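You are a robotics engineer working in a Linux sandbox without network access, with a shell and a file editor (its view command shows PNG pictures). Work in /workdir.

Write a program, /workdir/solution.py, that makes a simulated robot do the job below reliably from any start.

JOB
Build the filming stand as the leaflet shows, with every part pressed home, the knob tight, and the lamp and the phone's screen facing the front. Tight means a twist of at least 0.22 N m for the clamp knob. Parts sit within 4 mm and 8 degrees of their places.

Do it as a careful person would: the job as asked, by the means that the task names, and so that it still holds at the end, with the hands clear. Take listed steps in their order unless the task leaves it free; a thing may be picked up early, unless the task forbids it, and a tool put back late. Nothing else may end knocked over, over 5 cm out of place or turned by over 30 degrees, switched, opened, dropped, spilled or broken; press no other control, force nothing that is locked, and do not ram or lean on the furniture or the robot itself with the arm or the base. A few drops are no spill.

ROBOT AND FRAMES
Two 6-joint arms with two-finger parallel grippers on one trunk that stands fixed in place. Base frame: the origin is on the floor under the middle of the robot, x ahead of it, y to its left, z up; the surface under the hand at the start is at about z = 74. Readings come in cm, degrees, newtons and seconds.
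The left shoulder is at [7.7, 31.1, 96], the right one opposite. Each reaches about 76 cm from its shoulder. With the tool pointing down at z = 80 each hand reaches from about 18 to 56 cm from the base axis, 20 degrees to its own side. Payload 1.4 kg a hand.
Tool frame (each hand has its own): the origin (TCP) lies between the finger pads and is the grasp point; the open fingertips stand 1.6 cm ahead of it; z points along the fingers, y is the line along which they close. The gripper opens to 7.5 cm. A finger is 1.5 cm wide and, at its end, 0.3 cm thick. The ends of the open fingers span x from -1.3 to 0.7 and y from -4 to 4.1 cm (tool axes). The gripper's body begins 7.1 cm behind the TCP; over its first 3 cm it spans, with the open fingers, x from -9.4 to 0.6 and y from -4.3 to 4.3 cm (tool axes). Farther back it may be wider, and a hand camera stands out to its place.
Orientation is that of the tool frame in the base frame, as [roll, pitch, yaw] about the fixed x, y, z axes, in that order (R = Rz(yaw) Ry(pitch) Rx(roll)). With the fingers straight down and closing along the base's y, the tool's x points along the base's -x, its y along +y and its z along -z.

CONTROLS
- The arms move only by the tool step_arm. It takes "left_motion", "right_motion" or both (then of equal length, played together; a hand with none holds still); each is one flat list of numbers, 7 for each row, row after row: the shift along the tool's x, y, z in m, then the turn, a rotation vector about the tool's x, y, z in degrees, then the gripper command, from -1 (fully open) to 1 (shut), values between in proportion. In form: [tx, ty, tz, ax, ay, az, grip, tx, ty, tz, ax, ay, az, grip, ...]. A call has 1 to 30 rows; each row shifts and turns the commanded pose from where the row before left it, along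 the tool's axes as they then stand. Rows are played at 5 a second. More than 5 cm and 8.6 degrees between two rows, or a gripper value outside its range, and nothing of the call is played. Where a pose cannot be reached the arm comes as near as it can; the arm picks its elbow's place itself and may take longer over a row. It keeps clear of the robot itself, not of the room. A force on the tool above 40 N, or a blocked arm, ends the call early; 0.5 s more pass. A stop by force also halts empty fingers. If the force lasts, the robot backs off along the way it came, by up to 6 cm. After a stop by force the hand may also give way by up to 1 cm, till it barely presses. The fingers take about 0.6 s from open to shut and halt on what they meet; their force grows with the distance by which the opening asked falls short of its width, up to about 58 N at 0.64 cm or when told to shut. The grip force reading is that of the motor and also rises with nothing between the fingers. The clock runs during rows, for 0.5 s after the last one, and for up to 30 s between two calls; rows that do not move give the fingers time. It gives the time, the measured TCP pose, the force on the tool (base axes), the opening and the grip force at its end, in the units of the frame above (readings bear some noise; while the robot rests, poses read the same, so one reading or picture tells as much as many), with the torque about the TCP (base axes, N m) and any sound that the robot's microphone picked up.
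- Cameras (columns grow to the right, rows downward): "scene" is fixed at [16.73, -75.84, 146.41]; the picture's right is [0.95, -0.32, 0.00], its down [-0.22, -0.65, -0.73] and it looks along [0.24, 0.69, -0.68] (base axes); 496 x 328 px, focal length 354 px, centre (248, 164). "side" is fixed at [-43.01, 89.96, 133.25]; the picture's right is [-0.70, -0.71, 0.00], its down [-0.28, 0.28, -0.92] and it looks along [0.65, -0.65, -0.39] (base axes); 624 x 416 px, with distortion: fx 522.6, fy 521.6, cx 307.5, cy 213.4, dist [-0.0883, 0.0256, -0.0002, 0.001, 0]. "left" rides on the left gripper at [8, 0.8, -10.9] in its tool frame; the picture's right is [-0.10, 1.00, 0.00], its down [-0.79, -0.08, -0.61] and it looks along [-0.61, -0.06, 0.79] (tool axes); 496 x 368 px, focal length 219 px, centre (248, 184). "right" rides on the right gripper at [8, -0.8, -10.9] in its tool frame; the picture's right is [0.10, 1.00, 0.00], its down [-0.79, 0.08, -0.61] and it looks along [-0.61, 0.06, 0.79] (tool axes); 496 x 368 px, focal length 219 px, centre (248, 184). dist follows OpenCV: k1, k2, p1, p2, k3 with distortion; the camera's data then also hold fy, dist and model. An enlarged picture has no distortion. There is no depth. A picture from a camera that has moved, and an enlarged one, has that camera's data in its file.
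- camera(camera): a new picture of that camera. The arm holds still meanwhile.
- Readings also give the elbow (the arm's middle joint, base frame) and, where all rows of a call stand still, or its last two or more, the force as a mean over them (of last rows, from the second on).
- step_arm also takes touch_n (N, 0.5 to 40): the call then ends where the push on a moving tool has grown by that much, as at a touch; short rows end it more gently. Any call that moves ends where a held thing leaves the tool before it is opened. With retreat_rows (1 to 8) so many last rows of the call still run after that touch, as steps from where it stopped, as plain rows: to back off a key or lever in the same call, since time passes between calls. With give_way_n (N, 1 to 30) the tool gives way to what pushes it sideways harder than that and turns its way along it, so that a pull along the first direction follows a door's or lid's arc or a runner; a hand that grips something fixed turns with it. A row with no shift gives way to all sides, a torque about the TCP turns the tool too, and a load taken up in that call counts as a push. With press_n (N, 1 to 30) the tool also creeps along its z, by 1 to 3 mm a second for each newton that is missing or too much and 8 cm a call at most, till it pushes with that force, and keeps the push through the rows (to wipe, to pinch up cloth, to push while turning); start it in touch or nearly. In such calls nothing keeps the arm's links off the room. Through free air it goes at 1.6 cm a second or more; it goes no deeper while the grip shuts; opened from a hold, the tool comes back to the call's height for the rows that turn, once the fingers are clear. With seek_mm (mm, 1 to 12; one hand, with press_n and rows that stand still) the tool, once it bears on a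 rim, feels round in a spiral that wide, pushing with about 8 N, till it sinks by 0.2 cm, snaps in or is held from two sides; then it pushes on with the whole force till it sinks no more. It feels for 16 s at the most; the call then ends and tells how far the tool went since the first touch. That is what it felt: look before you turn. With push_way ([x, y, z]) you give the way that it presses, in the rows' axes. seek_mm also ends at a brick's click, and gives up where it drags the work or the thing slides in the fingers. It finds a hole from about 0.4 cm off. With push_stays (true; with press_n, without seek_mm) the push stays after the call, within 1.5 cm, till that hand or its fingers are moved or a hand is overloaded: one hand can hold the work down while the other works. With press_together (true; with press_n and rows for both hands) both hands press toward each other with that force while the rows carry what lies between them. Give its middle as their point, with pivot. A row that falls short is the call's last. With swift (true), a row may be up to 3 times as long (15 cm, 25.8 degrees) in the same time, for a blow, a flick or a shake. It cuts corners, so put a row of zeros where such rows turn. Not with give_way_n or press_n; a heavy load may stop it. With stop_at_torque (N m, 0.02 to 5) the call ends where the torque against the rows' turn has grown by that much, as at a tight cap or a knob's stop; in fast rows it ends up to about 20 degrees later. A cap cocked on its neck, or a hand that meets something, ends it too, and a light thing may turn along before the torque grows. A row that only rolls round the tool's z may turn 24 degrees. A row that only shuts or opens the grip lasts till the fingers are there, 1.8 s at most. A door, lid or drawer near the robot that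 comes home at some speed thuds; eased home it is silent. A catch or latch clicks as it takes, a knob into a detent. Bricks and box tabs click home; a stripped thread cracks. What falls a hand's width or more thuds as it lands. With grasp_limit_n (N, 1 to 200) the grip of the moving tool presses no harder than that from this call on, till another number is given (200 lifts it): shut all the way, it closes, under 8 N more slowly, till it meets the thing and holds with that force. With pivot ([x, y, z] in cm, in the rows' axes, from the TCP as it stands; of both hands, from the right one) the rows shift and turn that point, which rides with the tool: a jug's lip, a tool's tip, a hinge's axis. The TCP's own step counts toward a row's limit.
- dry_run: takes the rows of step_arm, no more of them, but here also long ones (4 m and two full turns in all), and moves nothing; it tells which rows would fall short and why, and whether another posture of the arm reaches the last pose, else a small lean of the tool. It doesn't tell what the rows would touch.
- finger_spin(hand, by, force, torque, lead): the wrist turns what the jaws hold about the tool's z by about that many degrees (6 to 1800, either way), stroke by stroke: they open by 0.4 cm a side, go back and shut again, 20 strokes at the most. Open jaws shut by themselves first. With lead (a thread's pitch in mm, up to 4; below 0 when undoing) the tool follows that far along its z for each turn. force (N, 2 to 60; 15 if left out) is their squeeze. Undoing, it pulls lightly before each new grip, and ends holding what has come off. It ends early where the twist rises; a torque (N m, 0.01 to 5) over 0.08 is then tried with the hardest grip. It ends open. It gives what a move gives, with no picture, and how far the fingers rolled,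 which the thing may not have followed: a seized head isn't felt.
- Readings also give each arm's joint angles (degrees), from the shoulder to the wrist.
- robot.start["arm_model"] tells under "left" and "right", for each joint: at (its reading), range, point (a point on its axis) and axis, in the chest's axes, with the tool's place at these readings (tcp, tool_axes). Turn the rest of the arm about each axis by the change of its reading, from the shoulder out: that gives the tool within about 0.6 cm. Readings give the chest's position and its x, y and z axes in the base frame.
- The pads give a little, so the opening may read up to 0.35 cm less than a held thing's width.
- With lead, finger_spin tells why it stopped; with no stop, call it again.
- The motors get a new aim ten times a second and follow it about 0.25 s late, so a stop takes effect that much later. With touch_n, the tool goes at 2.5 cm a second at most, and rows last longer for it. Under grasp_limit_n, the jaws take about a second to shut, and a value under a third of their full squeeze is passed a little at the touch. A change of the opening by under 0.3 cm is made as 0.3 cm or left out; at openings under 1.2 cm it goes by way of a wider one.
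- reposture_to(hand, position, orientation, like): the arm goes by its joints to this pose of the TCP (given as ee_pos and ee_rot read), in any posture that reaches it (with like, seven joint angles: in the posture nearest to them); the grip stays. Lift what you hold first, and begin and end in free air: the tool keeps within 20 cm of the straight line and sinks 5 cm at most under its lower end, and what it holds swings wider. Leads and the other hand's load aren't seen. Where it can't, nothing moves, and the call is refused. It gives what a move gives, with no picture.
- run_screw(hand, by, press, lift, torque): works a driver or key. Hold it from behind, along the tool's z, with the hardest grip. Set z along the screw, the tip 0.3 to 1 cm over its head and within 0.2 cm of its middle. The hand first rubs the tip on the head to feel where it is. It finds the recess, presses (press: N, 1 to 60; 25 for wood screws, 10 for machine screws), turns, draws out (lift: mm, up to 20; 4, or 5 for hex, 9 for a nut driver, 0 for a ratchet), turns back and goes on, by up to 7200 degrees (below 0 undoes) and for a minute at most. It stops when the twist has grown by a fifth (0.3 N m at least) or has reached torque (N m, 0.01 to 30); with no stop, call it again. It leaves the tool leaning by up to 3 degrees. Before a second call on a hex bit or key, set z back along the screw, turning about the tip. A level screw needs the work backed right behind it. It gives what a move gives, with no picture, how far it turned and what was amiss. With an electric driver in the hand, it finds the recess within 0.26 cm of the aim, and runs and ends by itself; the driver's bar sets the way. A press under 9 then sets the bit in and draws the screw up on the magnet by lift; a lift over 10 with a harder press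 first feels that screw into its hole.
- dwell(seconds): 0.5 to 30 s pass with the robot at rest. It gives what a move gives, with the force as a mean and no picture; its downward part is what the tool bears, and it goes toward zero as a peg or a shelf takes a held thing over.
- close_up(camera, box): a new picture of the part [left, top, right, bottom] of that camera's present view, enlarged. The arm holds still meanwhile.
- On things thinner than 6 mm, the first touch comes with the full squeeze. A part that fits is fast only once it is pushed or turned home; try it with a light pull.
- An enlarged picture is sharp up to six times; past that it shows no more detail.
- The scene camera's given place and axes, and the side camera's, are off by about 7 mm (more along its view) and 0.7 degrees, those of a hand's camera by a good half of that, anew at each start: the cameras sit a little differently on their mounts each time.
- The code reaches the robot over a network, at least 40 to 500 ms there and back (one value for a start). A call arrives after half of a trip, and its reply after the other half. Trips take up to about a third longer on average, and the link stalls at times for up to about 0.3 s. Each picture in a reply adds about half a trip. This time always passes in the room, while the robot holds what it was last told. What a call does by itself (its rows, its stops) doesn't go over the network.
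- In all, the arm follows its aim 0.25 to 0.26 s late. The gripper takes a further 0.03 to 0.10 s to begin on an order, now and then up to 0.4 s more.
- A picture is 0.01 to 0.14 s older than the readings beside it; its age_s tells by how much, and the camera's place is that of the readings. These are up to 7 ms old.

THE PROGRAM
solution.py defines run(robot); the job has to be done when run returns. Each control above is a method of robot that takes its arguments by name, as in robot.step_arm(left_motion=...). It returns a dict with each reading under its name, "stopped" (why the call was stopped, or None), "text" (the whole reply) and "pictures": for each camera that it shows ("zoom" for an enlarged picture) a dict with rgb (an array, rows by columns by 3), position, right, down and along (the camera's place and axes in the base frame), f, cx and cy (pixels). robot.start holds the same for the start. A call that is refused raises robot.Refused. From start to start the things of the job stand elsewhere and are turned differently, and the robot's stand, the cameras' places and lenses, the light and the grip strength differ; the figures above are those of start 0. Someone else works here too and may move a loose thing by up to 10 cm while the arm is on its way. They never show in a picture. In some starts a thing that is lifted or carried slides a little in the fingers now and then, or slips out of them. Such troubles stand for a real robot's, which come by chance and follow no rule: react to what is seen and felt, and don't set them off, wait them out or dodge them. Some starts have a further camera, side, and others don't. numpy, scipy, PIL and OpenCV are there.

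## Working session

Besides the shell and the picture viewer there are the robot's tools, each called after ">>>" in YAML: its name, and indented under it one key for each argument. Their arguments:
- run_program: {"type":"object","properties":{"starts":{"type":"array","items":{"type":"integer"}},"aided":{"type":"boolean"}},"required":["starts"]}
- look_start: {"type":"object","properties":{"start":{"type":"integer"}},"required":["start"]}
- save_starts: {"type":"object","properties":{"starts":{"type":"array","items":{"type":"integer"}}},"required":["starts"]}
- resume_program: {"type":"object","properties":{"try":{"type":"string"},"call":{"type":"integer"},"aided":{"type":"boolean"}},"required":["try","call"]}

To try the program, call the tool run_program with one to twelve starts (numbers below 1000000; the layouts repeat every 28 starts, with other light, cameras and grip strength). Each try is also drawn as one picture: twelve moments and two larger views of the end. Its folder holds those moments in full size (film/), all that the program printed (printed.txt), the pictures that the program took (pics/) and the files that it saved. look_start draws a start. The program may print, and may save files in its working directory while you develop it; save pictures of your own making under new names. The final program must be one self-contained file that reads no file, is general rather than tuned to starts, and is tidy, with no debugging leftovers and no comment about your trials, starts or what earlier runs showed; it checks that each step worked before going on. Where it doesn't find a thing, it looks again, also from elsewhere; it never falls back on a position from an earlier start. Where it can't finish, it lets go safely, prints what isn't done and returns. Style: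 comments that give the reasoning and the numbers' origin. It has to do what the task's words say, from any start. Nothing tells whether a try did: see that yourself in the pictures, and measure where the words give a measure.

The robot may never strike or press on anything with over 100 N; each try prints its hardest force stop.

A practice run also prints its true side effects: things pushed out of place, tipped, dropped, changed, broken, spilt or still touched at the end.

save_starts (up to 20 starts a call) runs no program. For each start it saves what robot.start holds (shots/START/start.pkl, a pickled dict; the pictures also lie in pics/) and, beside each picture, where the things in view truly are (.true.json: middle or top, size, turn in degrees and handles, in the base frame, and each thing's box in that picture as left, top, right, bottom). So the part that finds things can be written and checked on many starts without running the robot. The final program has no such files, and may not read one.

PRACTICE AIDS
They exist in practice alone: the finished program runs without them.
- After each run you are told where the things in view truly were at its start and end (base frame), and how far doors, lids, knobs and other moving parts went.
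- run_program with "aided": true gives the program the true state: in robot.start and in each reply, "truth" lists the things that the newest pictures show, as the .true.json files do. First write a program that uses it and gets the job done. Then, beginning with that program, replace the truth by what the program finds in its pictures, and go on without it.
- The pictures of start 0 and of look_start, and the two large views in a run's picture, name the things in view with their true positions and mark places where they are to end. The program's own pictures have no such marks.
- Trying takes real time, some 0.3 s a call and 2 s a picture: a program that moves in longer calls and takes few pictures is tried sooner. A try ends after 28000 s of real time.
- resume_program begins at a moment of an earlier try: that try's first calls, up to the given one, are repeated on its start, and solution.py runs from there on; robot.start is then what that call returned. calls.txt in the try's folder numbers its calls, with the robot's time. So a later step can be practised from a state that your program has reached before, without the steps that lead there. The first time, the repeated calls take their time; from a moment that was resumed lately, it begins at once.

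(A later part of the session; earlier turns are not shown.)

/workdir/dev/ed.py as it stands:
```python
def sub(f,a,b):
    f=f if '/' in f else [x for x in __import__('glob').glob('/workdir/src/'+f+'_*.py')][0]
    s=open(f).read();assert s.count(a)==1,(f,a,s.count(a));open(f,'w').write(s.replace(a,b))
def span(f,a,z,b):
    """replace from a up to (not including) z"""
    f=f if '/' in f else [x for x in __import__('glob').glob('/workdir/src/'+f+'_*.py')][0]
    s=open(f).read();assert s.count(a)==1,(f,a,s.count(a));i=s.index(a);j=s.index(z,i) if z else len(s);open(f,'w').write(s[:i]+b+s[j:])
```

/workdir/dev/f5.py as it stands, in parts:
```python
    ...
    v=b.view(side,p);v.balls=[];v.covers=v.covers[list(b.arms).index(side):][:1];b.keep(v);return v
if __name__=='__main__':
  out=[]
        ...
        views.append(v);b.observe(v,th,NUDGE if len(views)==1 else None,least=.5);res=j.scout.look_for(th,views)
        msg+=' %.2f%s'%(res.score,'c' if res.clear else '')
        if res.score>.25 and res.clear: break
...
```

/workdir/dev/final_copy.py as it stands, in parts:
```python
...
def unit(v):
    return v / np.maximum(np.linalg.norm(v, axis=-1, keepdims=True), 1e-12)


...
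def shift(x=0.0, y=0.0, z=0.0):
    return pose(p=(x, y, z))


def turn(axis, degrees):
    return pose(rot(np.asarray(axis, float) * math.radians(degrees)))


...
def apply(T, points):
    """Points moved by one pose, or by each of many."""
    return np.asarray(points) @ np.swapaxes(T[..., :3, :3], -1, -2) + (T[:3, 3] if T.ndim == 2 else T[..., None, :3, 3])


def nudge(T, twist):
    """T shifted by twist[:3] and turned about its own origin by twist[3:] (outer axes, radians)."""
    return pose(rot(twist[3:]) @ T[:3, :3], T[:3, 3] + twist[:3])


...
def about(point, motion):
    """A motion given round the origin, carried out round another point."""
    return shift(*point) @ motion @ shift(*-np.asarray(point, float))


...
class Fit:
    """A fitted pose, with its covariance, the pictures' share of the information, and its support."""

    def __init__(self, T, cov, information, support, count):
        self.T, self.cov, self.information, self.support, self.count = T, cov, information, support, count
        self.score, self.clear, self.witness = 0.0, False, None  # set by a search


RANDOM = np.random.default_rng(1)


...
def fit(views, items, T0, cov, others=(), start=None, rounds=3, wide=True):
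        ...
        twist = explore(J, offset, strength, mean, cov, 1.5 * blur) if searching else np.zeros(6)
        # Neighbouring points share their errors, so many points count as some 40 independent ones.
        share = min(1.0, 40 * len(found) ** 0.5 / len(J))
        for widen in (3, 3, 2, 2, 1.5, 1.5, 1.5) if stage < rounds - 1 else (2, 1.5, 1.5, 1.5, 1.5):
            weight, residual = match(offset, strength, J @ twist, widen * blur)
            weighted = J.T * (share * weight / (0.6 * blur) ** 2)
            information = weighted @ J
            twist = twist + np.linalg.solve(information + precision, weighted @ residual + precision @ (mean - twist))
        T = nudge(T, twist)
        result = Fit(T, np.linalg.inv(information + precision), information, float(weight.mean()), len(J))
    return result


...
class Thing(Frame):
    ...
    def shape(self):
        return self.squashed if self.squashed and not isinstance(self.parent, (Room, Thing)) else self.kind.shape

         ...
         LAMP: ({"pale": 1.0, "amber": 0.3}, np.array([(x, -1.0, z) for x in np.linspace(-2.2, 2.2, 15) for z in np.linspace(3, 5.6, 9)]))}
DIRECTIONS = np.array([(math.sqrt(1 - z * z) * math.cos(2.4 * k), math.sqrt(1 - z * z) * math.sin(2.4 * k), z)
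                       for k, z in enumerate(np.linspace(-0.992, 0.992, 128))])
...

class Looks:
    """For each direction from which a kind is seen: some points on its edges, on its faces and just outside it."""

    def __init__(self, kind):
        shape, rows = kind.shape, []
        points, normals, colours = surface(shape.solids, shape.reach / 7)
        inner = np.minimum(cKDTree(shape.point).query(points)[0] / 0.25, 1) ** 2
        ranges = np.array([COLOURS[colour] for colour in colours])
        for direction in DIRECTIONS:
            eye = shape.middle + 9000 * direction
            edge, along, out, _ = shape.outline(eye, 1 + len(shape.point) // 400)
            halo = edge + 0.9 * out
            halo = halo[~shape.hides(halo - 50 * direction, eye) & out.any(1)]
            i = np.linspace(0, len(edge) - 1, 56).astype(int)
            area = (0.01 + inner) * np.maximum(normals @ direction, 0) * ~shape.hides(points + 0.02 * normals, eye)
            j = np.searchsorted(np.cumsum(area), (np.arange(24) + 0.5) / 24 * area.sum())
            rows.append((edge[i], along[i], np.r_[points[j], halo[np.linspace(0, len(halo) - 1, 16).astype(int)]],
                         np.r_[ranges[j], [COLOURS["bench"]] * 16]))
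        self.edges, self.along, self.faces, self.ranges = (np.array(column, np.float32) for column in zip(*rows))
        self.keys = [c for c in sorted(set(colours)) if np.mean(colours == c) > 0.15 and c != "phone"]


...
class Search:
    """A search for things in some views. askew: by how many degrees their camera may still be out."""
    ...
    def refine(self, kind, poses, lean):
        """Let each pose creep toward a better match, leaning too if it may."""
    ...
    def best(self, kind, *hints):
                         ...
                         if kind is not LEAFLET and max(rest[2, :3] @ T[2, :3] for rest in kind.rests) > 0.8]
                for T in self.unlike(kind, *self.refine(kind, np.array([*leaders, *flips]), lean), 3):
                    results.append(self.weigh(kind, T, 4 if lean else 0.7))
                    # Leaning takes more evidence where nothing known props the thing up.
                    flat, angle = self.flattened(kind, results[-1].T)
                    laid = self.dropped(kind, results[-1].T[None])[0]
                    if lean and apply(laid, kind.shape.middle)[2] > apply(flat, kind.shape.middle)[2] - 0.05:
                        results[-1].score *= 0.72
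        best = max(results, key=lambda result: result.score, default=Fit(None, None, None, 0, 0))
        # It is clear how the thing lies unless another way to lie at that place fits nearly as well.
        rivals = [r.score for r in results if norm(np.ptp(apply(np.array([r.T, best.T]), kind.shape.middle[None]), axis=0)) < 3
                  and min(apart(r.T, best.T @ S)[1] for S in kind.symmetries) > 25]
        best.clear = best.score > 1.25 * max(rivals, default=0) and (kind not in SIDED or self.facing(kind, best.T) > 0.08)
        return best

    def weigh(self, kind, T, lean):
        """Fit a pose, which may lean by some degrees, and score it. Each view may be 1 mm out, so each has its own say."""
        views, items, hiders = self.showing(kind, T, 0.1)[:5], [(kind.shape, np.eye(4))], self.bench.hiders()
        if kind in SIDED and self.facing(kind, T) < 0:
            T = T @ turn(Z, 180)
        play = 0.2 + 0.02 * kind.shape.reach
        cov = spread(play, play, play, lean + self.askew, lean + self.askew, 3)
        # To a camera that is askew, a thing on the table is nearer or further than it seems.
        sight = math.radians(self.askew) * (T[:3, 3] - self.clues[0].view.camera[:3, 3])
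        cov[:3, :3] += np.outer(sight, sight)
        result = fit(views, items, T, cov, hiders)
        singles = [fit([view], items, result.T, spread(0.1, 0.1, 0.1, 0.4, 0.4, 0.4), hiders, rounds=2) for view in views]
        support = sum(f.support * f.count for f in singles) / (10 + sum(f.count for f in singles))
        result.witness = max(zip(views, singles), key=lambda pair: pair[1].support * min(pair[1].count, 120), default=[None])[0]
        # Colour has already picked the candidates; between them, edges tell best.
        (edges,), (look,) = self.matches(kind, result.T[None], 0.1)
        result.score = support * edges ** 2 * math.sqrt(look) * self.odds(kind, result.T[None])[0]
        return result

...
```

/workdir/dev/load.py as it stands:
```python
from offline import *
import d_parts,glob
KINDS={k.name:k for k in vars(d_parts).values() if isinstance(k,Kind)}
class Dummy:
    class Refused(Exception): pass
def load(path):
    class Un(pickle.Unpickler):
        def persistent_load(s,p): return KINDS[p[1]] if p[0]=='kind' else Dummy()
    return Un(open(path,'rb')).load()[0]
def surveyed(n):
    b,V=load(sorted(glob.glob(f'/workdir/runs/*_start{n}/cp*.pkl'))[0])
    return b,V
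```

View /workdir/v/a.png

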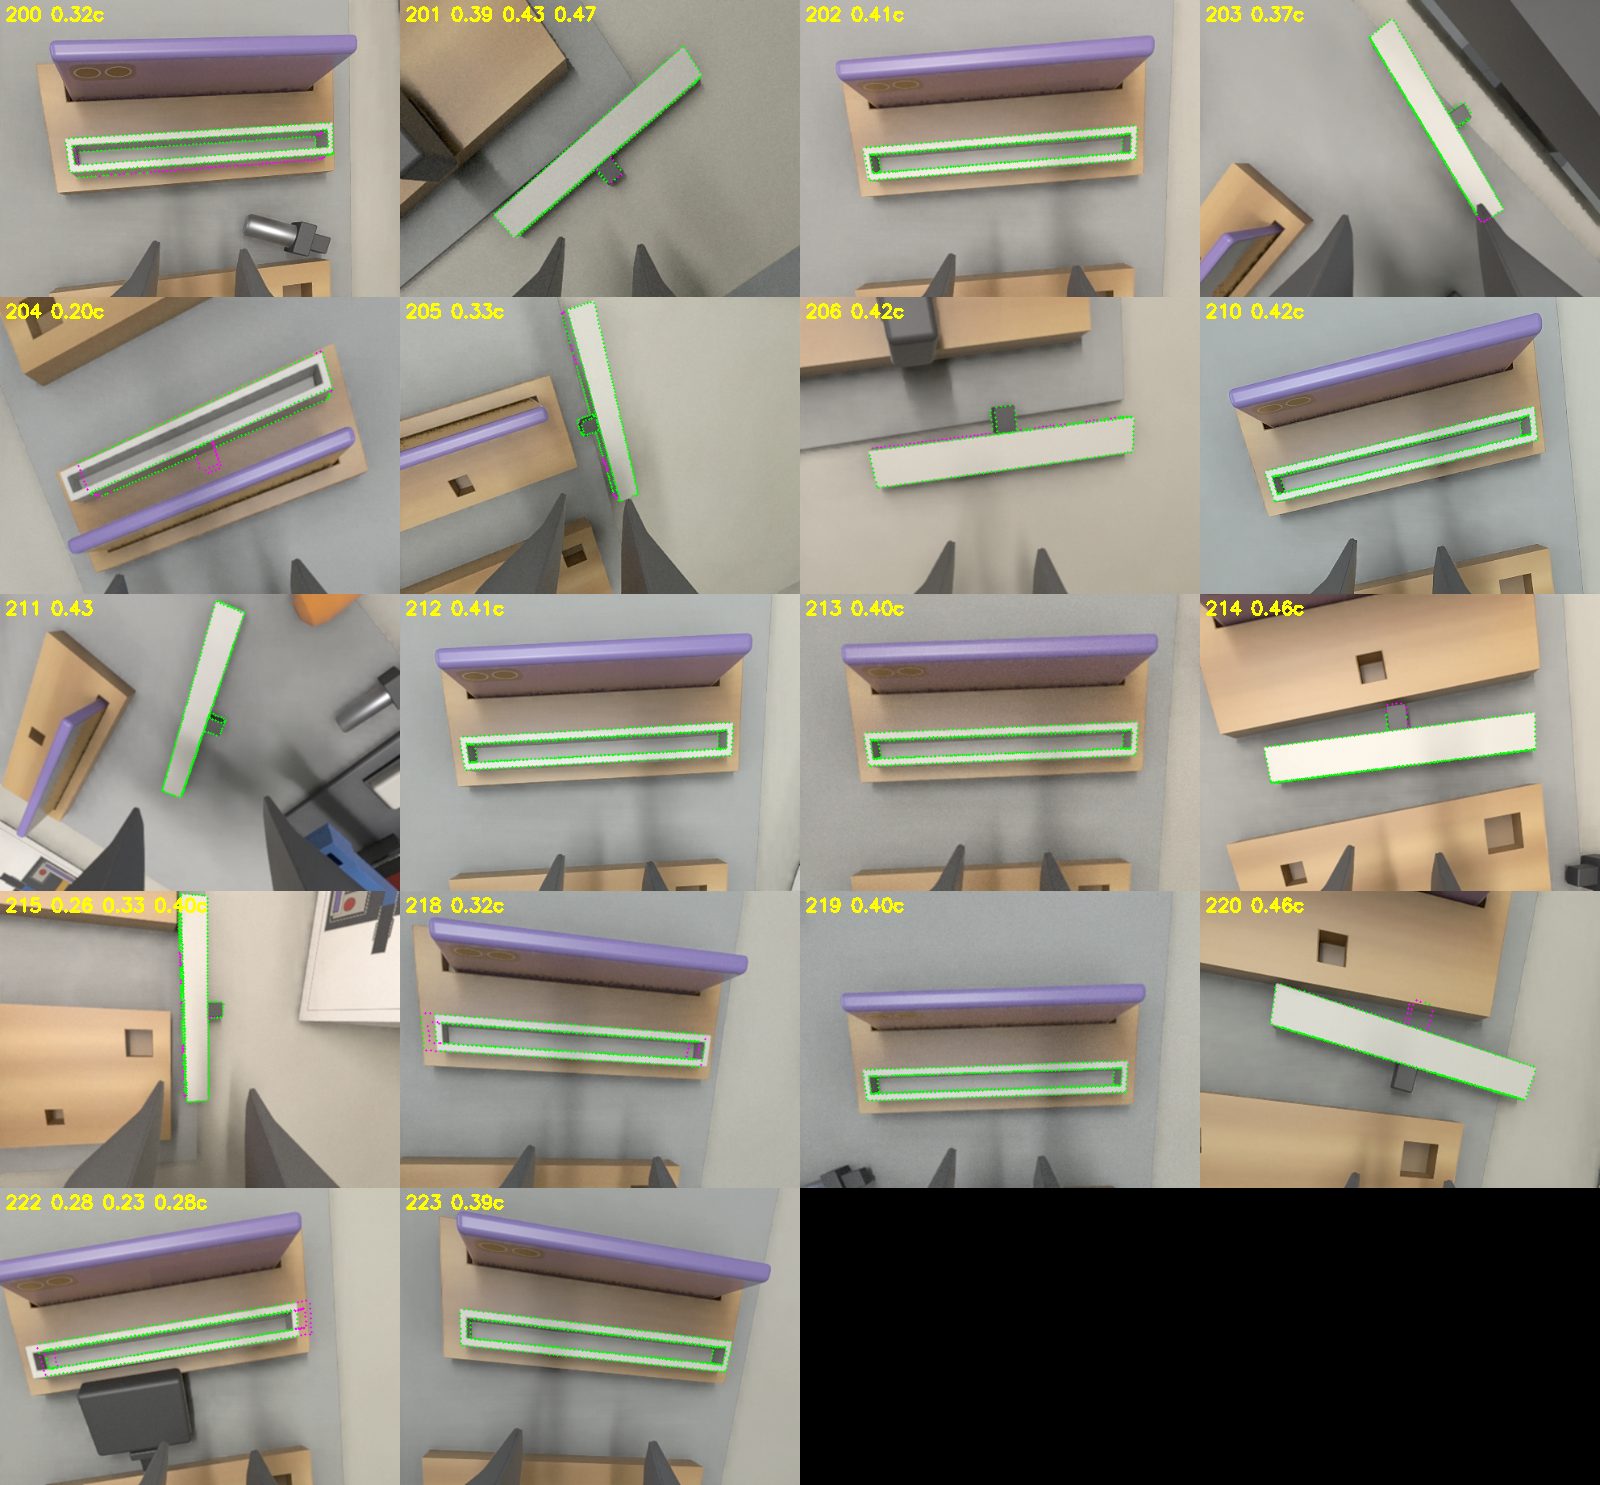

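```bash
cd /workdir; grep -n "STEP cradle" -A60 runs/061_start220/log.txt | cut -c1-210 | grep -v settle | head -75; ls dev; cat dev/stub.py 2>/dev/null | head -5; cat solution.py
```

```text
827:[611 t=1300 cpu=106] STEP cradle 
828-  o167 [615] cradle sup 0.69 n 166 d [ 0.09  0.09 -0.1   0.06  0.03  0.15] 
829-  adopt cradle 0.46 clear [ 56.6 -26.5  75.4] tilt 94 1 views
830-  o168 [616] parts block sup 0.77 n 198 d [-0.01 -0.03 -0.03 -0.31  0.02 -0.08] 
831-  o168 [616] phone block sup 0.69 n 121 d [-0.    0.02 -0.08  0.03 -0.03 -0.01] 
832-[616 t=1313 cpu=115] GRASP cradle right cost 9.3 slant 24 skew at [ 56.6 -26.5  75.4] grip [-5.39 -1.76  2.4 ]
833-  o169 [618] cradle sup 0.67 n 126 d [ 0.09 -0.03  0.08 -0.15 -0.32  0.04] 
836-  width 1.97 want 2.1080168520248486 off [ 0.16  0.08 -0.12  0.13 -0.05  0.2 ]
837-  rethink cradle right [0. 0. 0. 0. 0. 0.] pad [-5.82 -0.98  2.4 ]
838-  o170 [623] cradle sup 0.82 n 219 d [-0.22 -0.01  0.2  -1.3   0.23  0.22] 
839-  in hand [ 0.18  0.03 -0.45  1.08  0.08 -0.24]
840-  direct inf
841-  o171 [626] cradle sup 0.80 n 108 d [-0.03  0.07 -0.02  0.03 -0.   -0.07] 
842-[626 t=1344 cpu=116] GRASP cradle left cost 5.1 slant 55  at [ 31.1  -7.2 100.7] grip [-0.18  0.    3.28]
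843-  o172 [629] cradle sup 0.46 n 241 d [-0.21  0.04 -0.17 -0.17 -0.65 -0.43] 
844-  o173 [631] cradle sup 0.36 n 291 d [-0.07  0.04 -0.03  0.06 -0.23 -0.16] 
847-  width 1.74 want 1.8 off [ 0.03 -0.06 -0.11 -0.07  0.07  0.1 ]
848-  o174 [639] cradle sup 0.35 n 428 d [-0.    0.09 -0.03  0.5  -0.44  0.11] 
849-  rethink cradle left [0. 0. 0. 0. 0. 0.] pad [ 0.01 -0.    2.47]
850-  o175 [640] cradle sup 0.34 n 288 d [ 0.01  0.13 -0.02  0.69 -0.57  0.26] 
851-[640 t=1378 cpu=117] SAYS Trying again: the cradle does not sit in the hand as it should.
852-  o176 [643] cradle sup 0.33 n 428 d [-0.04  0.06 -0.1   0.72 -0.29 -0.05] 
853-  rethink cradle left [ 2.06 -0.05 -2.32 -2.49 33.11  0.51] pad [1.76 0.11 2.06]
854-  o177 [644] cradle sup 0.53 n 51 d [ 0.   -0.26 -0.03 -1.41  0.09 -1.41] 
855-CHECKPOINT 644 cradle
856:[644 t=1386 cpu=117] STEP cradle 
857-  direct 5.9
858-  o178 [646] cradle sup 0.60 n 72 d [-0.01 -0.45 -0.01  0.22  0.35 -0.4 ] 
859-[646 t=1394 cpu=117] FIT left cost 5.9 slant 46 short 0.0
860-  o179 [647] base sup 0.52 n 497 d [-0.19  0.12 -0.26 -0.22  0.74  0.25] 
861-  o179 [647] base sup 0.64 n 27 d [ 0.05  0.07 -0.06  0.1   0.05  0.19] 
862-  o179 [647] shutter remote sup 0.59 n 20 d [-0.    0.    0.02  0.01 -0.01  0.01] 
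863-  o179 [647] column sup 0.00 n 0 d [0. 0. 0. 0. 0. 0.] 
864-  o179 [647] sleeve sup 0.00 n 0 d [0. 0. 0. 0. 0. 0.] 
865-  o179 [647] short arm sup 0.00 n 0 d [0. 0. 0. 0. 0. 0.] 
866-  o179 [647] sleeve sup 0.00 n 0 d [0. 0. 0. 0. 0. 0.] 
867-  o179 [647] long arm sup 0.45 n 120 d [-0.09  0.22  0.22 -0.69 -0.11 -0.  ] 
868-  o179 [647] sleeve sup 0.75 n 30 d [ 0.11 -0.1  -0.31 -0.71 -0.08 -0.38] 
869-  o179 [647] medium arm sup 0.51 n 219 d [ 0.03 -0.   -0.08 -0.38  0.53  0.23] 
870-  o179 [647] clamp knob sup 0.64 n 85 d [-0.01  0.01  0.01  0.08  0.04  0.14] 
871-  o179 [647] cradle sup 0.60 n 49 d [ 0.01 -0.05 -0.01  0.05 -0.02  0.11] 
874-  o180 [656] base sup 0.55 n 494 d [-0.12 -0.05 -0.06  0.1   0.32  0.07] 
875-  o180 [656] base sup 0.58 n 55 d [-0.03  0.03 -0.    0.04  0.02 -0.02] 
876-  o180 [656] shutter remote sup 0.62 n 36 d [-0.02  0.01  0.04 -0.01 -0.06 -0.01] 
877-  o180 [656] column sup 0.00 n 0 d [0. 0. 0. 0. 0. 0.] 
878-  o180 [656] sleeve sup 0.00 n 0 d [0. 0. 0. 0. 0. 0.] 
879-  o180 [656] short arm sup 0.00 n 0 d [0. 0. 0. 0. 0. 0.] 
880-  o180 [656] sleeve sup 0.85 n 11 d [-0.01  0.   -0.02  0.02 -0.13  0.04] 
881-  o180 [656] long arm sup 0.46 n 145 d [ 0.06 -0.15 -0.07 -0.01 -0.   -0.33] 
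882-  o180 [656] sleeve sup 0.83 n 33 d [ 0.09 -0.15 -0.14 -0.22 -0.21 -0.65] 
883-  o180 [656] medium arm sup 0.56 n 185 d [-0.   -0.01 -0.02 -0.45  0.81  0.28] 
884-  o180 [656] clamp knob sup 0.72 n 83 d [-0.   -0.01  0.02  0.29 -0.12 -0.11] 
885-  o180 [656] cradle sup 0.60 n 71 d [-0.   -0.11 -0.01 -0.05  0.08 -0.06] 
887-  o181 [664] base sup 0.69 n 530 d [-0.04 -0.    0.02 -0.04  0.48 -0.51] 
888-  o181 [664] base sup 0.84 n 29 d [-0.14  0.41 -0.26  0.08  0.02 -0.25] 
889-  o181 [664] shutter remote sup 0.00 n 0 d [0. 0. 0. 0. 0. 0.] 
890-  o181 [664] column sup 0.00 n 0 d [0. 0. 0. 0. 0. 0.] 
891-  o181 [664] sleeve sup 0.00 n 0 d [0. 0. 0. 0. 0. 0.] 
892-  o181 [664] short arm sup 0.77 n 82 d [ 0.16 -0.38  0.25  0.27  0.11 -0.09] 
893-  o181 [664] sleeve sup 0.73 n 37 d [ 0.27 -0.67  0.34  0.06  0.02 -0.23] 
894-  o181 [664] long arm sup 0.79 n 108 d [ 0.    0.06 -0.06 -0.23  0.17 -0.38] 
895-  o181 [664] sleeve sup 0.81 n 64 d [ 0.16 -0.3   0.23 -0.37  0.24 -0.06] 
896-  o181 [664] medium arm sup 0.64 n 188 d [ 0.09 -0.12  0.06 -0.02  0.78 -0.32] 
897-  o181 [664] clamp knob sup 0.73 n 63 d [ 0.13 -0.3   0.1  -0.08  0.02 -1.35] 
898-  o181 [664] cradle sup 0.18 n 152 d [ 0.02  0.07 -0.05 -0.    0.07  0.05] 
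899-  o182 [665] base sup 0.59 n 1077 d [-0.2   0.65  0.08 -1.45  0.35  0.61] 
900-  o182 [665] base sup 0.00 n 0 d [0. 0. 0. 0. 0. 0.] 
901-  o182 [665] shutter remote sup 0.00 n 0 d [0. 0. 0. 0. 0. 0.] 
902-  o182 [665] column sup 0.00 n 0 d [0. 0. 0. 0. 0. 0.] 
903-  o182 [665] sleeve sup 0.05 n 29 d [ 0.05  0.07 -0.03  0.01  0.03  0.  ] 
904-  o182 [665] short arm sup 0.25 n 182 d [ 0.4   0.89 -0.3   0.02  0.12 -0.42] 
905-  o182 [665] sleeve sup 0.22 n 34 d [ 0.07  0.08  0.02  0.07  0.22 -0.06] 
906-  o182 [665] long arm sup 0.36 n 308 d [ 0.11  0.21 -0.06 -0.79 -0.09  0.5 ] 
907-  o182 [665] sleeve sup 0.09 n 54 d [ 0.05  0.04 -0.01 -0.04  0.06  0.04] 
908-  o182 [665] medium arm sup 0.14 n 279 d [ 0.25  0.61 -0.18 -0.01  0.11  0.01] 
__pycache__
aid.py
build.py
cp.py
crop.py
cstat.pkl
cstat.py
dbg.py
dimfit.py
e1.py
ed.py
exp.py
f1.py
f2.py
f3.py
f4.py
f5.py
fd2.py
final_copy.py
fitdims.py
gt.py
harness.py
k0.py
kin.py
layouts.pkl
load.py
m.py
mklay.py
mont.py
offline.py
parts0.py
s1.py
s2.py
s3.py
s4.py
sets.pkl
simjob.py
sites.py
sites2.py
sites3.py
sites4.py
st1.py
st2.py
t5.py
t6.py
t7.py
t8.py
t9.py
tl.py
trunk.py
tv.py
w1.py
w2.py
x1.py
x2.py
x3.py
x4.py
x5.py
x6.py
x7.py
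x8.py
x9.py
y1.py
y2.py
y3.py
y4.py
y5.py
y6.py
y7.py
z1.py
import sys; sys.path[:0]=['/workdir/dev','/workdir/src']
import aid
def run(robot): aid.main(robot)
```

```bash
cd /workdir; cat > /tmp/e1.py <<'EOF'
from ed import *
sub('b','''    """A fitted pose, with its covariance, the pictures' share of the information, and its support."""

    def __init__(self, T, cov, information, support, count):
        self.T, self.cov, self.information, self.support, self.count = T, cov, information, support, count
''','''    """A fitted pose, with its covariance, the pictures' share of the information, and its support.

    crosswise: the support of those edges alone that tell where it is along its own x.
    """

    def __init__(self, T, cov, information, support, count, crosswise=0.0):
        self.T, self.cov, self.information, self.support, self.count = T, cov, information, support, count
        self.crosswise = crosswise
''')
sub('b','''        T = nudge(T, twist)
        result = Fit(T, np.linalg.inv(information + precision), information, float(weight.mean()), len(J))
''','''        T, telling = nudge(T, twist), (unit(J[:, :3]) @ T[:3, 0]) ** 2
        result = Fit(T, np.linalg.inv(information + precision), information, float(weight.mean()), len(J),
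                     weight @ telling / (2 + telling.sum()))
''')
sub('i','''DIRECTIONS = np''','''# But for its peg and slot, the cradle is a square bar: it looks much the same on each side, and slid along its length.
ROLLS, SLIDES = np.array([about(2.4 * Z, turn(X, angle)) for angle in (0, 90, 180, 270)]), (0, -0.8, 0.8, -1.6, 1.6)
DIRECTIONS = np''')
sub('i','''        best = max(results, key=lambda result: result.score, default=Fit(None, None, None, 0, 0))
''','''        if kind is CRADLE and results:
            leader = max(results, key=lambda result: result.score)
            results += [self.weigh(kind, T, 2) for T in self.refine(kind, leader.T @ ROLLS, 0)[0]]
        best = max(results, key=lambda result: result.score, default=Fit(None, None, None, 0, 0))
''')
sub('i','''        result = fit(views, items, T, cov, hiders)
        singles''','''        result = max((fit(views, items, T @ shift(x), cov, hiders) for x in (SLIDES if kind is CRADLE else [0])),
                     key=lambda option: option.support + option.crosswise)
        singles''')
sub('i','''        support = sum(f.support * f.count for f in singles) / (10 + sum(f.count for f in singles))
''','''        support = sum(merit(kind, f) * f.count for f in singles) / (10 + sum(f.count for f in singles))
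''')
sub('i','''class Looks:''','''def merit(kind, result):
    """The support of a fit. Of the cradle's, half goes by its few short edges, since the long ones fit in many ways."""
    return (result.support + result.crosswise) / 2 if kind is CRADLE else result.support


class Looks:''')
EOF
./py /tmp/e1.py; sed -i "s/msg+=' %.2f%s'%(res.score,'c' if res.clear else '')/msg+=' %.2f%s'%(res.score,'c' if res.clear else '')+('(%.2f %.2f)'%(res.support,res.crosswise) if res.score else '')/" dev/f5.py;  time ./py dev/f5.py 200 201 202 203 204 205 206 210 211 212 213 214 215 218 219 220 222 223 2>&1 | tail -30
```

```text
057_start200 [828, 829]  0.29c(0.72 0.60) up [ 0.01 -0.02  1.  ] mid [ 59.2 -13.3  77.1] z [-0.01  0.02  1.  ]
057_start201 [760, 762, 764]  0.32(0.87 0.65) 0.41(0.69 0.63) 0.48c(0.71 0.66) up [-0.  1.  0.] mid [ 58.3 -43.4  75. ] z [-0.04  1.    0.  ]
057_start202 [658, 659]  0.38c(0.80 0.70) up [0.01 0.09 1.  ] mid [ 56.8 -12.5  77.2] z [-0.01 -0.09  1.  ]
057_start203 [689]  0.32c(0.88 0.60) up [ 0.01 -1.   -0.02] mid [ 20.6 -10.7  75.4] z [ 0.97 -0.23 -0.02]
057_start204 [604, 605]  0.30c(0.81 0.42) up [ 0.04 -0.28  0.96] mid [ 43.2 -20.   75.8] z [-0.02  0.28  0.96]
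057_start205 [680, 681]  0.32c(0.73 0.66) up [-0.04 -1.   -0.01] mid [ 69.9 -18.6  75. ] z [ 1.    0.03 -0.01]
057_start206 [667, 669, 670]  0.39c(0.90 0.74) up [ 0.01 -1.   -0.09] mid [ 54.8 -42.1  75.1] z [-0.04 -1.   -0.09]
059_start210 [687, 688]  0.40c(0.83 0.77) up [0.01 0.07 1.  ] mid [ 52.  -21.7  77.3] z [-0.01 -0.07  1.  ]
059_start211 [744, 745]  0.42c(0.83 0.65) up [-0.05 -0.99  0.12] mid [41.1 -6.8 76.1] z [ 0.24 -0.96  0.12]
059_start212 [744, 745]  0.39c(0.81 0.75) up [0.01 0.09 1.  ] mid [ 51.6 -13.1  77.2] z [-0.01 -0.09  1.  ]
059_start213 [678, 679]  0.37c(0.79 0.69) up [0.   0.09 1.  ] mid [ 55.3 -11.8  77.1] z [-0.01 -0.09  1.  ]
059_start214 [634, 635]  0.40c(0.94 0.68) up [-0.01 -1.   -0.03] mid [ 52.2 -21.4  75.5] z [-0.1  -0.99 -0.03]
059_start215 [725, 727, 730]  0.33(0.75 0.67) 0.34c(0.55 0.48) up [-0.   -1.   -0.02] mid [ 52.3 -32.4  75.7] z [-1.   -0.04 -0.02]
061_start218 [741, 742]  0.34c(0.82 0.69) up [0.   0.06 1.  ] mid [ 51.  -31.4  77.1] z [-0.   -0.06  1.  ]
061_start219 [807, 808]  0.37c(0.86 0.66) up [0.01 0.02 1.  ] mid [ 52.  -14.9  77. ] z [-0.01 -0.02  1.  ]
061_start220 [615, 616]  0.30(0.88 0.71) up [-0.01 -1.    0.09] mid [ 56.4 -27.9  75.4] z [0.13 0.99 0.09]
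061_start222 [776, 778, 780]  0.31c(0.76 0.50) up [0.01 0.12 0.99] mid [ 55.5 -17.6  77.6] z [-0.01 -0.12  0.99]
061_start223 [756, 757]  0.36c(0.84 0.69) up [0.   0.05 1.  ] mid [ 51.  -30.6  77.3] z [-0.   -0.05  1.  ]
real	0m34.225s
user	0m34.064s
sys	0m0.139s
```

```bash
cd /workdir; grep -n "STEP cradle" -A8 runs/057_start204/log.txt | cut -c1-210; cat > /tmp/t.py <<'EOF'
import sys;sys.path.insert(0,'/workdir/dev')
import f5
from f5 import *
w=Search.weigh
def weigh(s,k,T,l):
    r=w(s,k,T,l);print('    from',apply(T,k.shape.middle).round(1),T[:3,2].round(2),'->',apply(r.T,k.shape.middle).round(1),r.T[:3,2].round(2),'%.2f %.2f score %.2f'%(r.support,r.crosswise,r.score));return r
Search.weigh=weigh
sys.argv=sys.argv
exec(open('/workdir/dev/f5.py').read().split("if __name__=='__main__':")[1].replace('\n  ','\n'))
EOF
./py /tmp/t.py 204 220 222 2>&1 | cut -c1-150
```

```text
794:[602 t=1068 cpu=104] STEP cradle 
795-  o158 [604] cradle sup 0.79 n 306 d [ 0.07 -0.74  0.06 -0.45 -0.13 -0.43] 
796-  adopt cradle 0.36 clear [ 50.4 -14.   77.1] tilt 1 1 views
797-  o159 [605] parts block sup 0.88 n 58 d [ 0.08 -0.05  0.01 -0.15 -0.02  0.01] 
798-  o159 [605] phone block sup 0.32 n 178 d [ 0.01  0.28 -0.01 -0.01 -0.   -0.08] 
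799-  o159 [605] phone sup 0.47 n 126 d [-0.75 -0.31 -3.48  0.02  3.84 -0.3 ] 
800-[605 t=1072 cpu=106] GRASP cradle right cost 2.9 slant 16  at [ 50.3 -14.   77.1] grip [-2.68  0.    3.28]
801-  o160 [610] cradle sup 0.76 n 383 d [ 0.01 -0.26 -0.04 -0.39  0.68 -0.63] 
802-  settle 1 calls: [ 0.3  -0.07  0.03 -0.24 -0.18 -0.13] -> [-0.01 -0.02 -0.05  0.02  0.48 -0.01]
    from [ 43.3 -24.2  77.1] [-0. -0.  1.] -> [ 42.3 -24.3  77.8] [-0.01 -0.05  1.  ] 0.42 0.28 score 0.03
    from [ 50.3 -13.3  77.1] [-0.  0.  1.] -> [ 50.9 -15.1  77.9] [0.01 0.04 1.  ] 0.39 0.05 score 0.03
    from [ 50.3 -13.3  77.1] [ 0.   -0.01  1.  ] -> [ 51.2 -15.   77.7] [ 0.   -0.04  1.  ] 0.33 0.08 score 0.02
    from [ 43.5 -20.1  77.4] [0.08 1.   0.  ] -> [ 42.9 -20.4  77.8] [ 0.08  1.   -0.02] 0.45 0.32 score 0.10
    from [ 41.6 -19.1  75.8] [-0.02 -0.96  0.27] -> [ 42.8 -19.2  74.3] [-0.07 -0.96  0.26] 0.66 0.21 score 0.15
    from [ 43.2 -19.9  77.4] [ 0.06  0.98 -0.21] -> [ 42.9 -20.4  77.3] [ 0.08  0.97 -0.24] 0.74 0.35 score 0.14
    from [ 43.8 -20.1  77.3] [0.15 0.98 0.09] -> [ 43.2 -20.7  76.7] [ 0.14  0.99 -0.02] 0.47 0.36 score 0.12
    from [ 43.4 -18.6  77.1] [-0.06 -0.99  0.13] -> [ 43. -19.  77.] [-0.08 -0.97  0.24] 0.62 0.34 score 0.15
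    from [ 43.1 -19.3  75.7] [-0.07 -0.96  0.26] -> [ 43.2 -19.1  74.6] [-0.07 -0.97  0.23] 0.64 0.24 score 0.13
    from [ 42.9 -19.3  76.5] [0.02 0.26 0.96] -> [ 43.3 -19.9  76. ] [0.01 0.28 0.96] 0.81 0.55 score 0.33
    from [ 43.3 -20.4  77. ] [ 0.08  0.96 -0.26] -> [ 43.6 -19.9  77.6] [ 0.08  0.97 -0.22] 0.54 0.35 score 0.16
    from [ 43.5 -19.3  76.6] [-0.02 -0.26 -0.96] -> [ 43.4 -19.8  76.6] [-0.02 -0.24 -0.97] 0.84 0.28 score 0.12
057_start204 [604, 605]  0.33c(0.81 0.55) up [-0.01  0.28  0.96] mid [ 43.3 -19.9  76.1] z [0.01 0.28 0.96]
    from [ 51.6 -23.4  77.1] [-0.  0.  1.] -> [ 51.3 -23.2  76.7] [-0. -0.  1.] 0.13 0.42 score 0.00
    from [ 51.6 -23.4  77.1] [-0.  0.  1.] -> [ 51.8 -24.2  77.3] [-0.  0.  1.] 0.20 0.26 score 0.00
    from [ 56.4 -28.   75.6] [ 0.13  0.99 -0.04] -> [ 56.4 -27.9  75.4] [0.13 0.99 0.08] 0.90 0.71 score 0.29
    from [ 56.4 -28.   75.6] [0.13 0.99 0.  ] -> [ 56.4 -27.9  75.4] [0.13 0.99 0.08] 0.89 0.71 score 0.29
    from [ 56.5 -26.6  75.6] [-0.13 -0.99 -0.  ] -> [ 56.8 -26.5  75.1] [-0.13 -0.99 -0.07] 0.88 0.21 score 0.24
    from [ 56.6 -26.8  77.2] [-0.1  -0.99  0.  ] -> [ 56.7 -26.7  77.1] [-0.13 -0.99 -0.07] 0.75 0.40 score 0.26
    from [ 56.4 -28.   75.9] [0.12 0.99 0.09] -> [ 56.4 -28.1  75.5] [ 0.13  0.99 -0.06] 0.93 0.81 score 0.28
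    from [ 56.8 -26.8  77.4] [-0.13 -0.98 -0.12] -> [ 56.7 -26.7  77.2] [-0.13 -0.99 -0.09] 0.76 0.39 score 0.25
    from [ 56.3 -27.9  75.7] [0.13 0.99 0.08] -> [ 56.4 -27.9  75.4] [0.13 0.99 0.09] 0.88 0.71 score 0.30
    from [ 56.6 -27.4  76.5] [-0.01 -0.08  1.  ] -> [ 56.7 -27.4  76.7] [ 0.01 -0.09  1.  ] 0.43 0.34 score 0.05
    from [ 56.5 -26.6  77.3] [-0.13 -0.99 -0.08] -> [ 56.6 -26.5  75.5] [-0.13 -0.99 -0.1 ] 0.92 0.53 score 0.28
    from [ 56.4 -27.3  76.5] [ 0.01  0.08 -1.  ] -> [ 56.7 -27.6  78.1] [ 0.    0.09 -1.  ] 0.74 0.27 score 0.10
061_start220 [615, 616]  0.30(0.88 0.71) up [-0.   -1.    0.09] mid [ 56.4 -27.9  75.4] z [0.13 0.99 0.09]
    from [ 57.3 -17.9  77.2] [0. 0. 1.] -> [ 55.3 -17.5  77.2] [-0.01 -0.11  0.99] 0.78 0.66 score 0.35
    from [ 48.1 -27.9  77.2] [ 0. -0.  1.] -> [ 48.7 -25.8  76.9] [ 0.01 -0.04  1.  ] 0.23 0.72 score 0.02
    from [ 57.9 -17.8  77.2] [0.   0.05 1.  ] -> [ 56.2 -17.5  77.1] [ 0.01 -0.09  1.  ] 0.67 0.20 score 0.18
    from [ 55.5 -18.4  77.8] [0.01 1.   0.  ] -> [ 55.3 -18.9  78. ] [0.02 1.   0.02] 0.50 0.50 score 0.14
    from [ 56.1 -17.1  77.8] [-0.11 -0.99  0.  ] -> [ 53.9 -16.9  75.6] [-0.06 -1.   -0.06] 0.68 0.40 score 0.11
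    from [ 55.3 -19.1  79.1] [-0.01  1.    0.  ] -> [ 56.5 -19.   78. ] [-0.03  1.   -0.06] 0.56 0.38 score 0.09
    from [ 57.2 -18.5  78.5] [0.02 0.99 0.14] -> [ 55.6 -18.9  78.7] [0.02 0.99 0.14] 0.72 0.34 score 0.16
    from [ 56.4 -17.1  80.9] [-0.01 -1.    0.  ] -> [ 56.3 -17.   80.7] [-0.02 -1.   -0.08] 0.68 0.32 score 0.14
    from [ 55.7 -18.   78.6] [-0.01 -0.11  0.99] -> [ 55.5 -17.6  77.7] [-0.02 -0.12  0.99] 0.77 0.51 score 0.30
    from [ 54.5 -16.9  78. ] [-0.01 -0.99 -0.11] -> [ 55.4 -17.4  78. ] [-0.01 -1.   -0.1 ] 0.57 0.35 score 0.11
    from [ 55.1 -17.7  78.7] [ 0.01  0.11 -0.99] -> [ 55.3 -17.7  78.6] [ 0.    0.05 -1.  ] 0.81 0.40 score 0.15
    from [ 55.  -19.   77.8] [-0.01  0.99  0.11] -> [ 55.4 -18.8  77.9] [0.01 1.   0.09] 0.62 0.51 score 0.19
061_start222 [776, 778, 780]  0.35c(0.78 0.66) up [0.   0.11 0.99] mid [ 55.3 -17.5  77.2] z [-0.01 -0.11  0.99]
```

```bash
cd /workdir; cat s4; sed -n 1,40p dev/s4.py | cut -c1-220; (time timeout 500 ./s4 2>&1 | cut -c1-200 | tail -30)
```

```text
#!/bin/bash
cd /workdir; a=(${@:-41 42 43 45 47 49 50 52 54 56 59 62 68 100 101 102 103 104}); h=$(( (${#a[@]}+1)/2 ))
./py dev/s4.py ${a[@]:0:$h} > /tmp/o1 2>&1 & ./py dev/s4.py ${a[@]:$h} > /tmp/o2 2>&1; wait; cat /tmp/o1 /tmp/o2 | sed "s, 0\.\([0-9][0-9]\), \1,g; s, ;,;,g"
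# offline take_stock on recorded views: s4.py START... (env TRACE=1, ALL=1, PIC=1)
from load import *
import j_scout,os,glob,re,harness
from j_scout import Scout
from s2 import err
def stock(n):
    for d in sorted(glob.glob(f'/workdir/runs/*_start{n}'))[::-1]:
        m=re.search(r'CHECKPOINT (\d+) stock',open(d+'/log.txt').read())
        if m:
            class Un(pickle.Unpickler):
                def find_class(s,m,n): return Exception if n=='Refused' else super().find_class(m,n)
                def persistent_load(s,p): return harness.KINDS[p[1]] if p[0]=='kind' else None
            sc,far,near=Un(open(f'{d}/cp{m[1]}.pkl','rb')).load()[0]
            for t in sc.bench.things: t.squashed=None
            if int(d.split('/')[-1][:3])<=55 and not os.environ.get('OLD'):
                P=sc.bench.belief.P
                for a in sc.bench.arms.values():
                    for k,new in ((4,1.9),(5,2.5)):
                        k+=a.offsets.start;P+=(new**2-P[k,k])/P[k,k]**2*np.outer(P[k],P[k])
            return sc,far,near
    b,V=surveyed(n)
    for v in V[:7]: v.covers.append((TRUNK,inv(v.camera)))
    return Scout(b),V[1:7],V[7:]
def run(n):
    sc,far,near=stock(n);b=sc.bench;t0=time.time();o=[];adopt,admit,place=Search.adopt,Search.admit,Scout.calibrate
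    def logged(s,k,r):
        e=err(b,k,r.T,n)
        if e or os.environ.get('ALL'): o.append(f"{k.name[:7]} {r.score:.2f}{'c'*int(r.clear)} {e};")
        return adopt(s,k,r)
    def adm(s,v):
        return admit(s,v)
    def off():
        e=[t.middle-min((u['centre'] for u in fulltruth(n%28) if NAMES[u['name']] is t.kind),key=lambda c:norm(c-t.middle)) for t in b.things if t.kind not in(LEAFLET,WORK_BOARD)]
        return np.median(e,0)[:2].round(1) if e else ''
    def pl(s,groups):
        best,up=Search.best,b.belief.update;seen=[];used=[]
        def bs(q,k):
            r=best(q,k)
            if r.score>.2: seen.append(f'{q.clues[0].view.name[0]}{k.name[:3]}{r.score*100:.0f}')
            return r
  File "/workdir/src/i_search.py", line 364, in check
    for thing in sorted(self.bench.standing(), key=lambda t: -t.shape.reach):
                 ~~~~~~^^^^^^^^^^^^^^^^^^^^^^^^^^^^^^^^^^^^^^^^^^^^^^^^^^^^^
  File "/workdir/src/i_search.py", line 364, in <lambda>
    for thing in sorted(self.bench.standing(), key=lambda t: -t.shape.reach):
                                                              ^^^^^^^
  File "/workdir/src/e_belief.py", line 114, in shape
    return self.squashed if self.squashed and not isinstance(self.parent, (Room, Thing)) else self.kind.shape
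                            ^^^^^^^^^^^^^
AttributeError: 'Thing' object has no attribute 'squashed'
Traceback (most recent call last):
  File "/workdir/dev/s4.py", line 52, in <module>
    for n in sys.argv[1:]: run(int(n))
                           ~~~^^^^^^^^
  File "/workdir/dev/s4.py", line 46, in run
    search,missing=sc.take_stock(far,near);Search.admit,Search.adopt,Scout.calibrate=admit,adopt,place
                   ~~~~~~~~~~~~~^^^^^^^^^^
  File "/workdir/src/j_scout.py", line 112, in take_stock
    search.check(view)
    ~~~~~~~~~~~~^^^^^^
  File "/workdir/src/i_search.py", line 364, in check
    for thing in sorted(self.bench.standing(), key=lambda t: -t.shape.reach):
                 ~~~~~~^^^^^^^^^^^^^^^^^^^^^^^^^^^^^^^^^^^^^^^^^^^^^^^^^^^^^
  File "/workdir/src/i_search.py", line 364, in <lambda>
    for thing in sorted(self.bench.standing(), key=lambda t: -t.shape.reach):
                                                              ^^^^^^^
  File "/workdir/src/e_belief.py", line 114, in shape
    return self.squashed if self.squashed and not isinstance(self.parent, (Room, Thing)) else self.kind.shape
                            ^^^^^^^^^^^^^
AttributeError: 'Thing' object has no attribute 'squashed'
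real	0m18.650s
user	0m35.361s
sys	0m0.267s
```

```bash
cd /workdir; sed -n 1,30p dev/load.py | cut -c1-200; sed -n 40,60p dev/s4.py | cut -c1-220
```

```text
from offline import *
import d_parts,glob
KINDS={k.name:k for k in vars(d_parts).values() if isinstance(k,Kind)}
class Dummy:
    class Refused(Exception): pass
def load(path):
    class Un(pickle.Unpickler):
        def persistent_load(s,p): return KINDS[p[1]] if p[0]=='kind' else Dummy()
    return Un(open(path,'rb')).load()[0]
def surveyed(n):
    b,V=load(sorted(glob.glob(f'/workdir/runs/*_start{n}/cp*.pkl'))[0])
    return b,V
            return r
        Search.best=bs;ob=b.observe;b.observe=lambda v,m,**k:seen.append(f'+{v.name[0]}{m.name[:3]}{ob(v,m,**k).support*100:.0f}');b.belief.update=lambda *a:(used.append(1),up(*a));place(s,groups);del b.observe;Search.be
        d=[b.belief.covariance(v.eye.jacobian(v.ground(v.size/2,BOARD))-far[2].eye.jacobian(v.ground(v.size/2,BOARD))) for v in near]
        o.append(f'[{len(used)}/{len(seen)} d{max(math.sqrt(c[0,0]+c[1,1]) for c in d):.1f}]')
        if os.environ.get('TRACE'): print(*seen)
    Search.admit,Search.adopt,Scout.calibrate=adm,logged,pl
    search,missing=sc.take_stock(far,near);Search.admit,Search.adopt,Scout.calibrate=admit,adopt,place
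    print(n,f'{time.time()-t0:.0f}s off',off(),*o,*['NO '+k.name for k in missing],'doubt',sum(not getattr(t,'sure',0) for t in b.things)-1,flush=True)
    if os.environ.get('PIC'):
        for v in far+near: v.camera=v.eye.T
        mont([draw(v,[(t.kind.shape,t.T) for t in b.things if t.kind is not WORK_BOARD]) for v in near],'v/a.png',4,size=(400,300))
if __name__=='__main__':
    for n in sys.argv[1:]: run(int(n))
```

```bash
cd /workdir; sed -i 's/    b,V=surveyed(n)$/    b,V=surveyed(n)\n    for t in b.things: t.squashed=None/' dev/s4.py; (time ALL=1 timeout 560 ./s4 200 201 202 203 204 205 206 207 208 209 210 211 212 213 214 215 218 219 220 221 222 223 2>&1 | grep -o "^[0-9]* [0-9]*s\|cradle[^;]*;\|NO .*" | tr '\n' ' ' | sed 's/ \(2[0-9][0-9] \)/\n\1/g' | cut -c1-200)
```

```text
200 33s cradle 47c;
201 32s cradle 22 0.6cm tilt 93/73 BAD;
202 33s cradle 44c;
203 34s cradle 59c;
204 31s cradle 38c;
205 31s cradle 40c;
206 28s cradle 38c;
207 33s cradle 39 0.2cm tilt 85/72 BAD; NO leaflet doubt 9
208 35s cradle 37c;
209 33s cradle 52c;
210 32s cradle 55c;
211 33s cradle 55c;
212 30s cradle 38 1.2cm tilt 97/0 BAD;
213 32s cradle 46c; NO leaflet doubt 9
214 31s cradle 45c;
215 35s cradle 44c;
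218 32s cradle 33; NO leaflet doubt 7
219 32s cradle 33c; NO parts block NO leaflet NO windscreen NO shutter remote NO microphone doubt 7
220 36s cradle 53c;
221 38s cradle 54c;
222 36s cradle 41c;
223 32s cradle 44c; 
real	6m7.650s
user	11m56.984s
sys	0m0.324s
```

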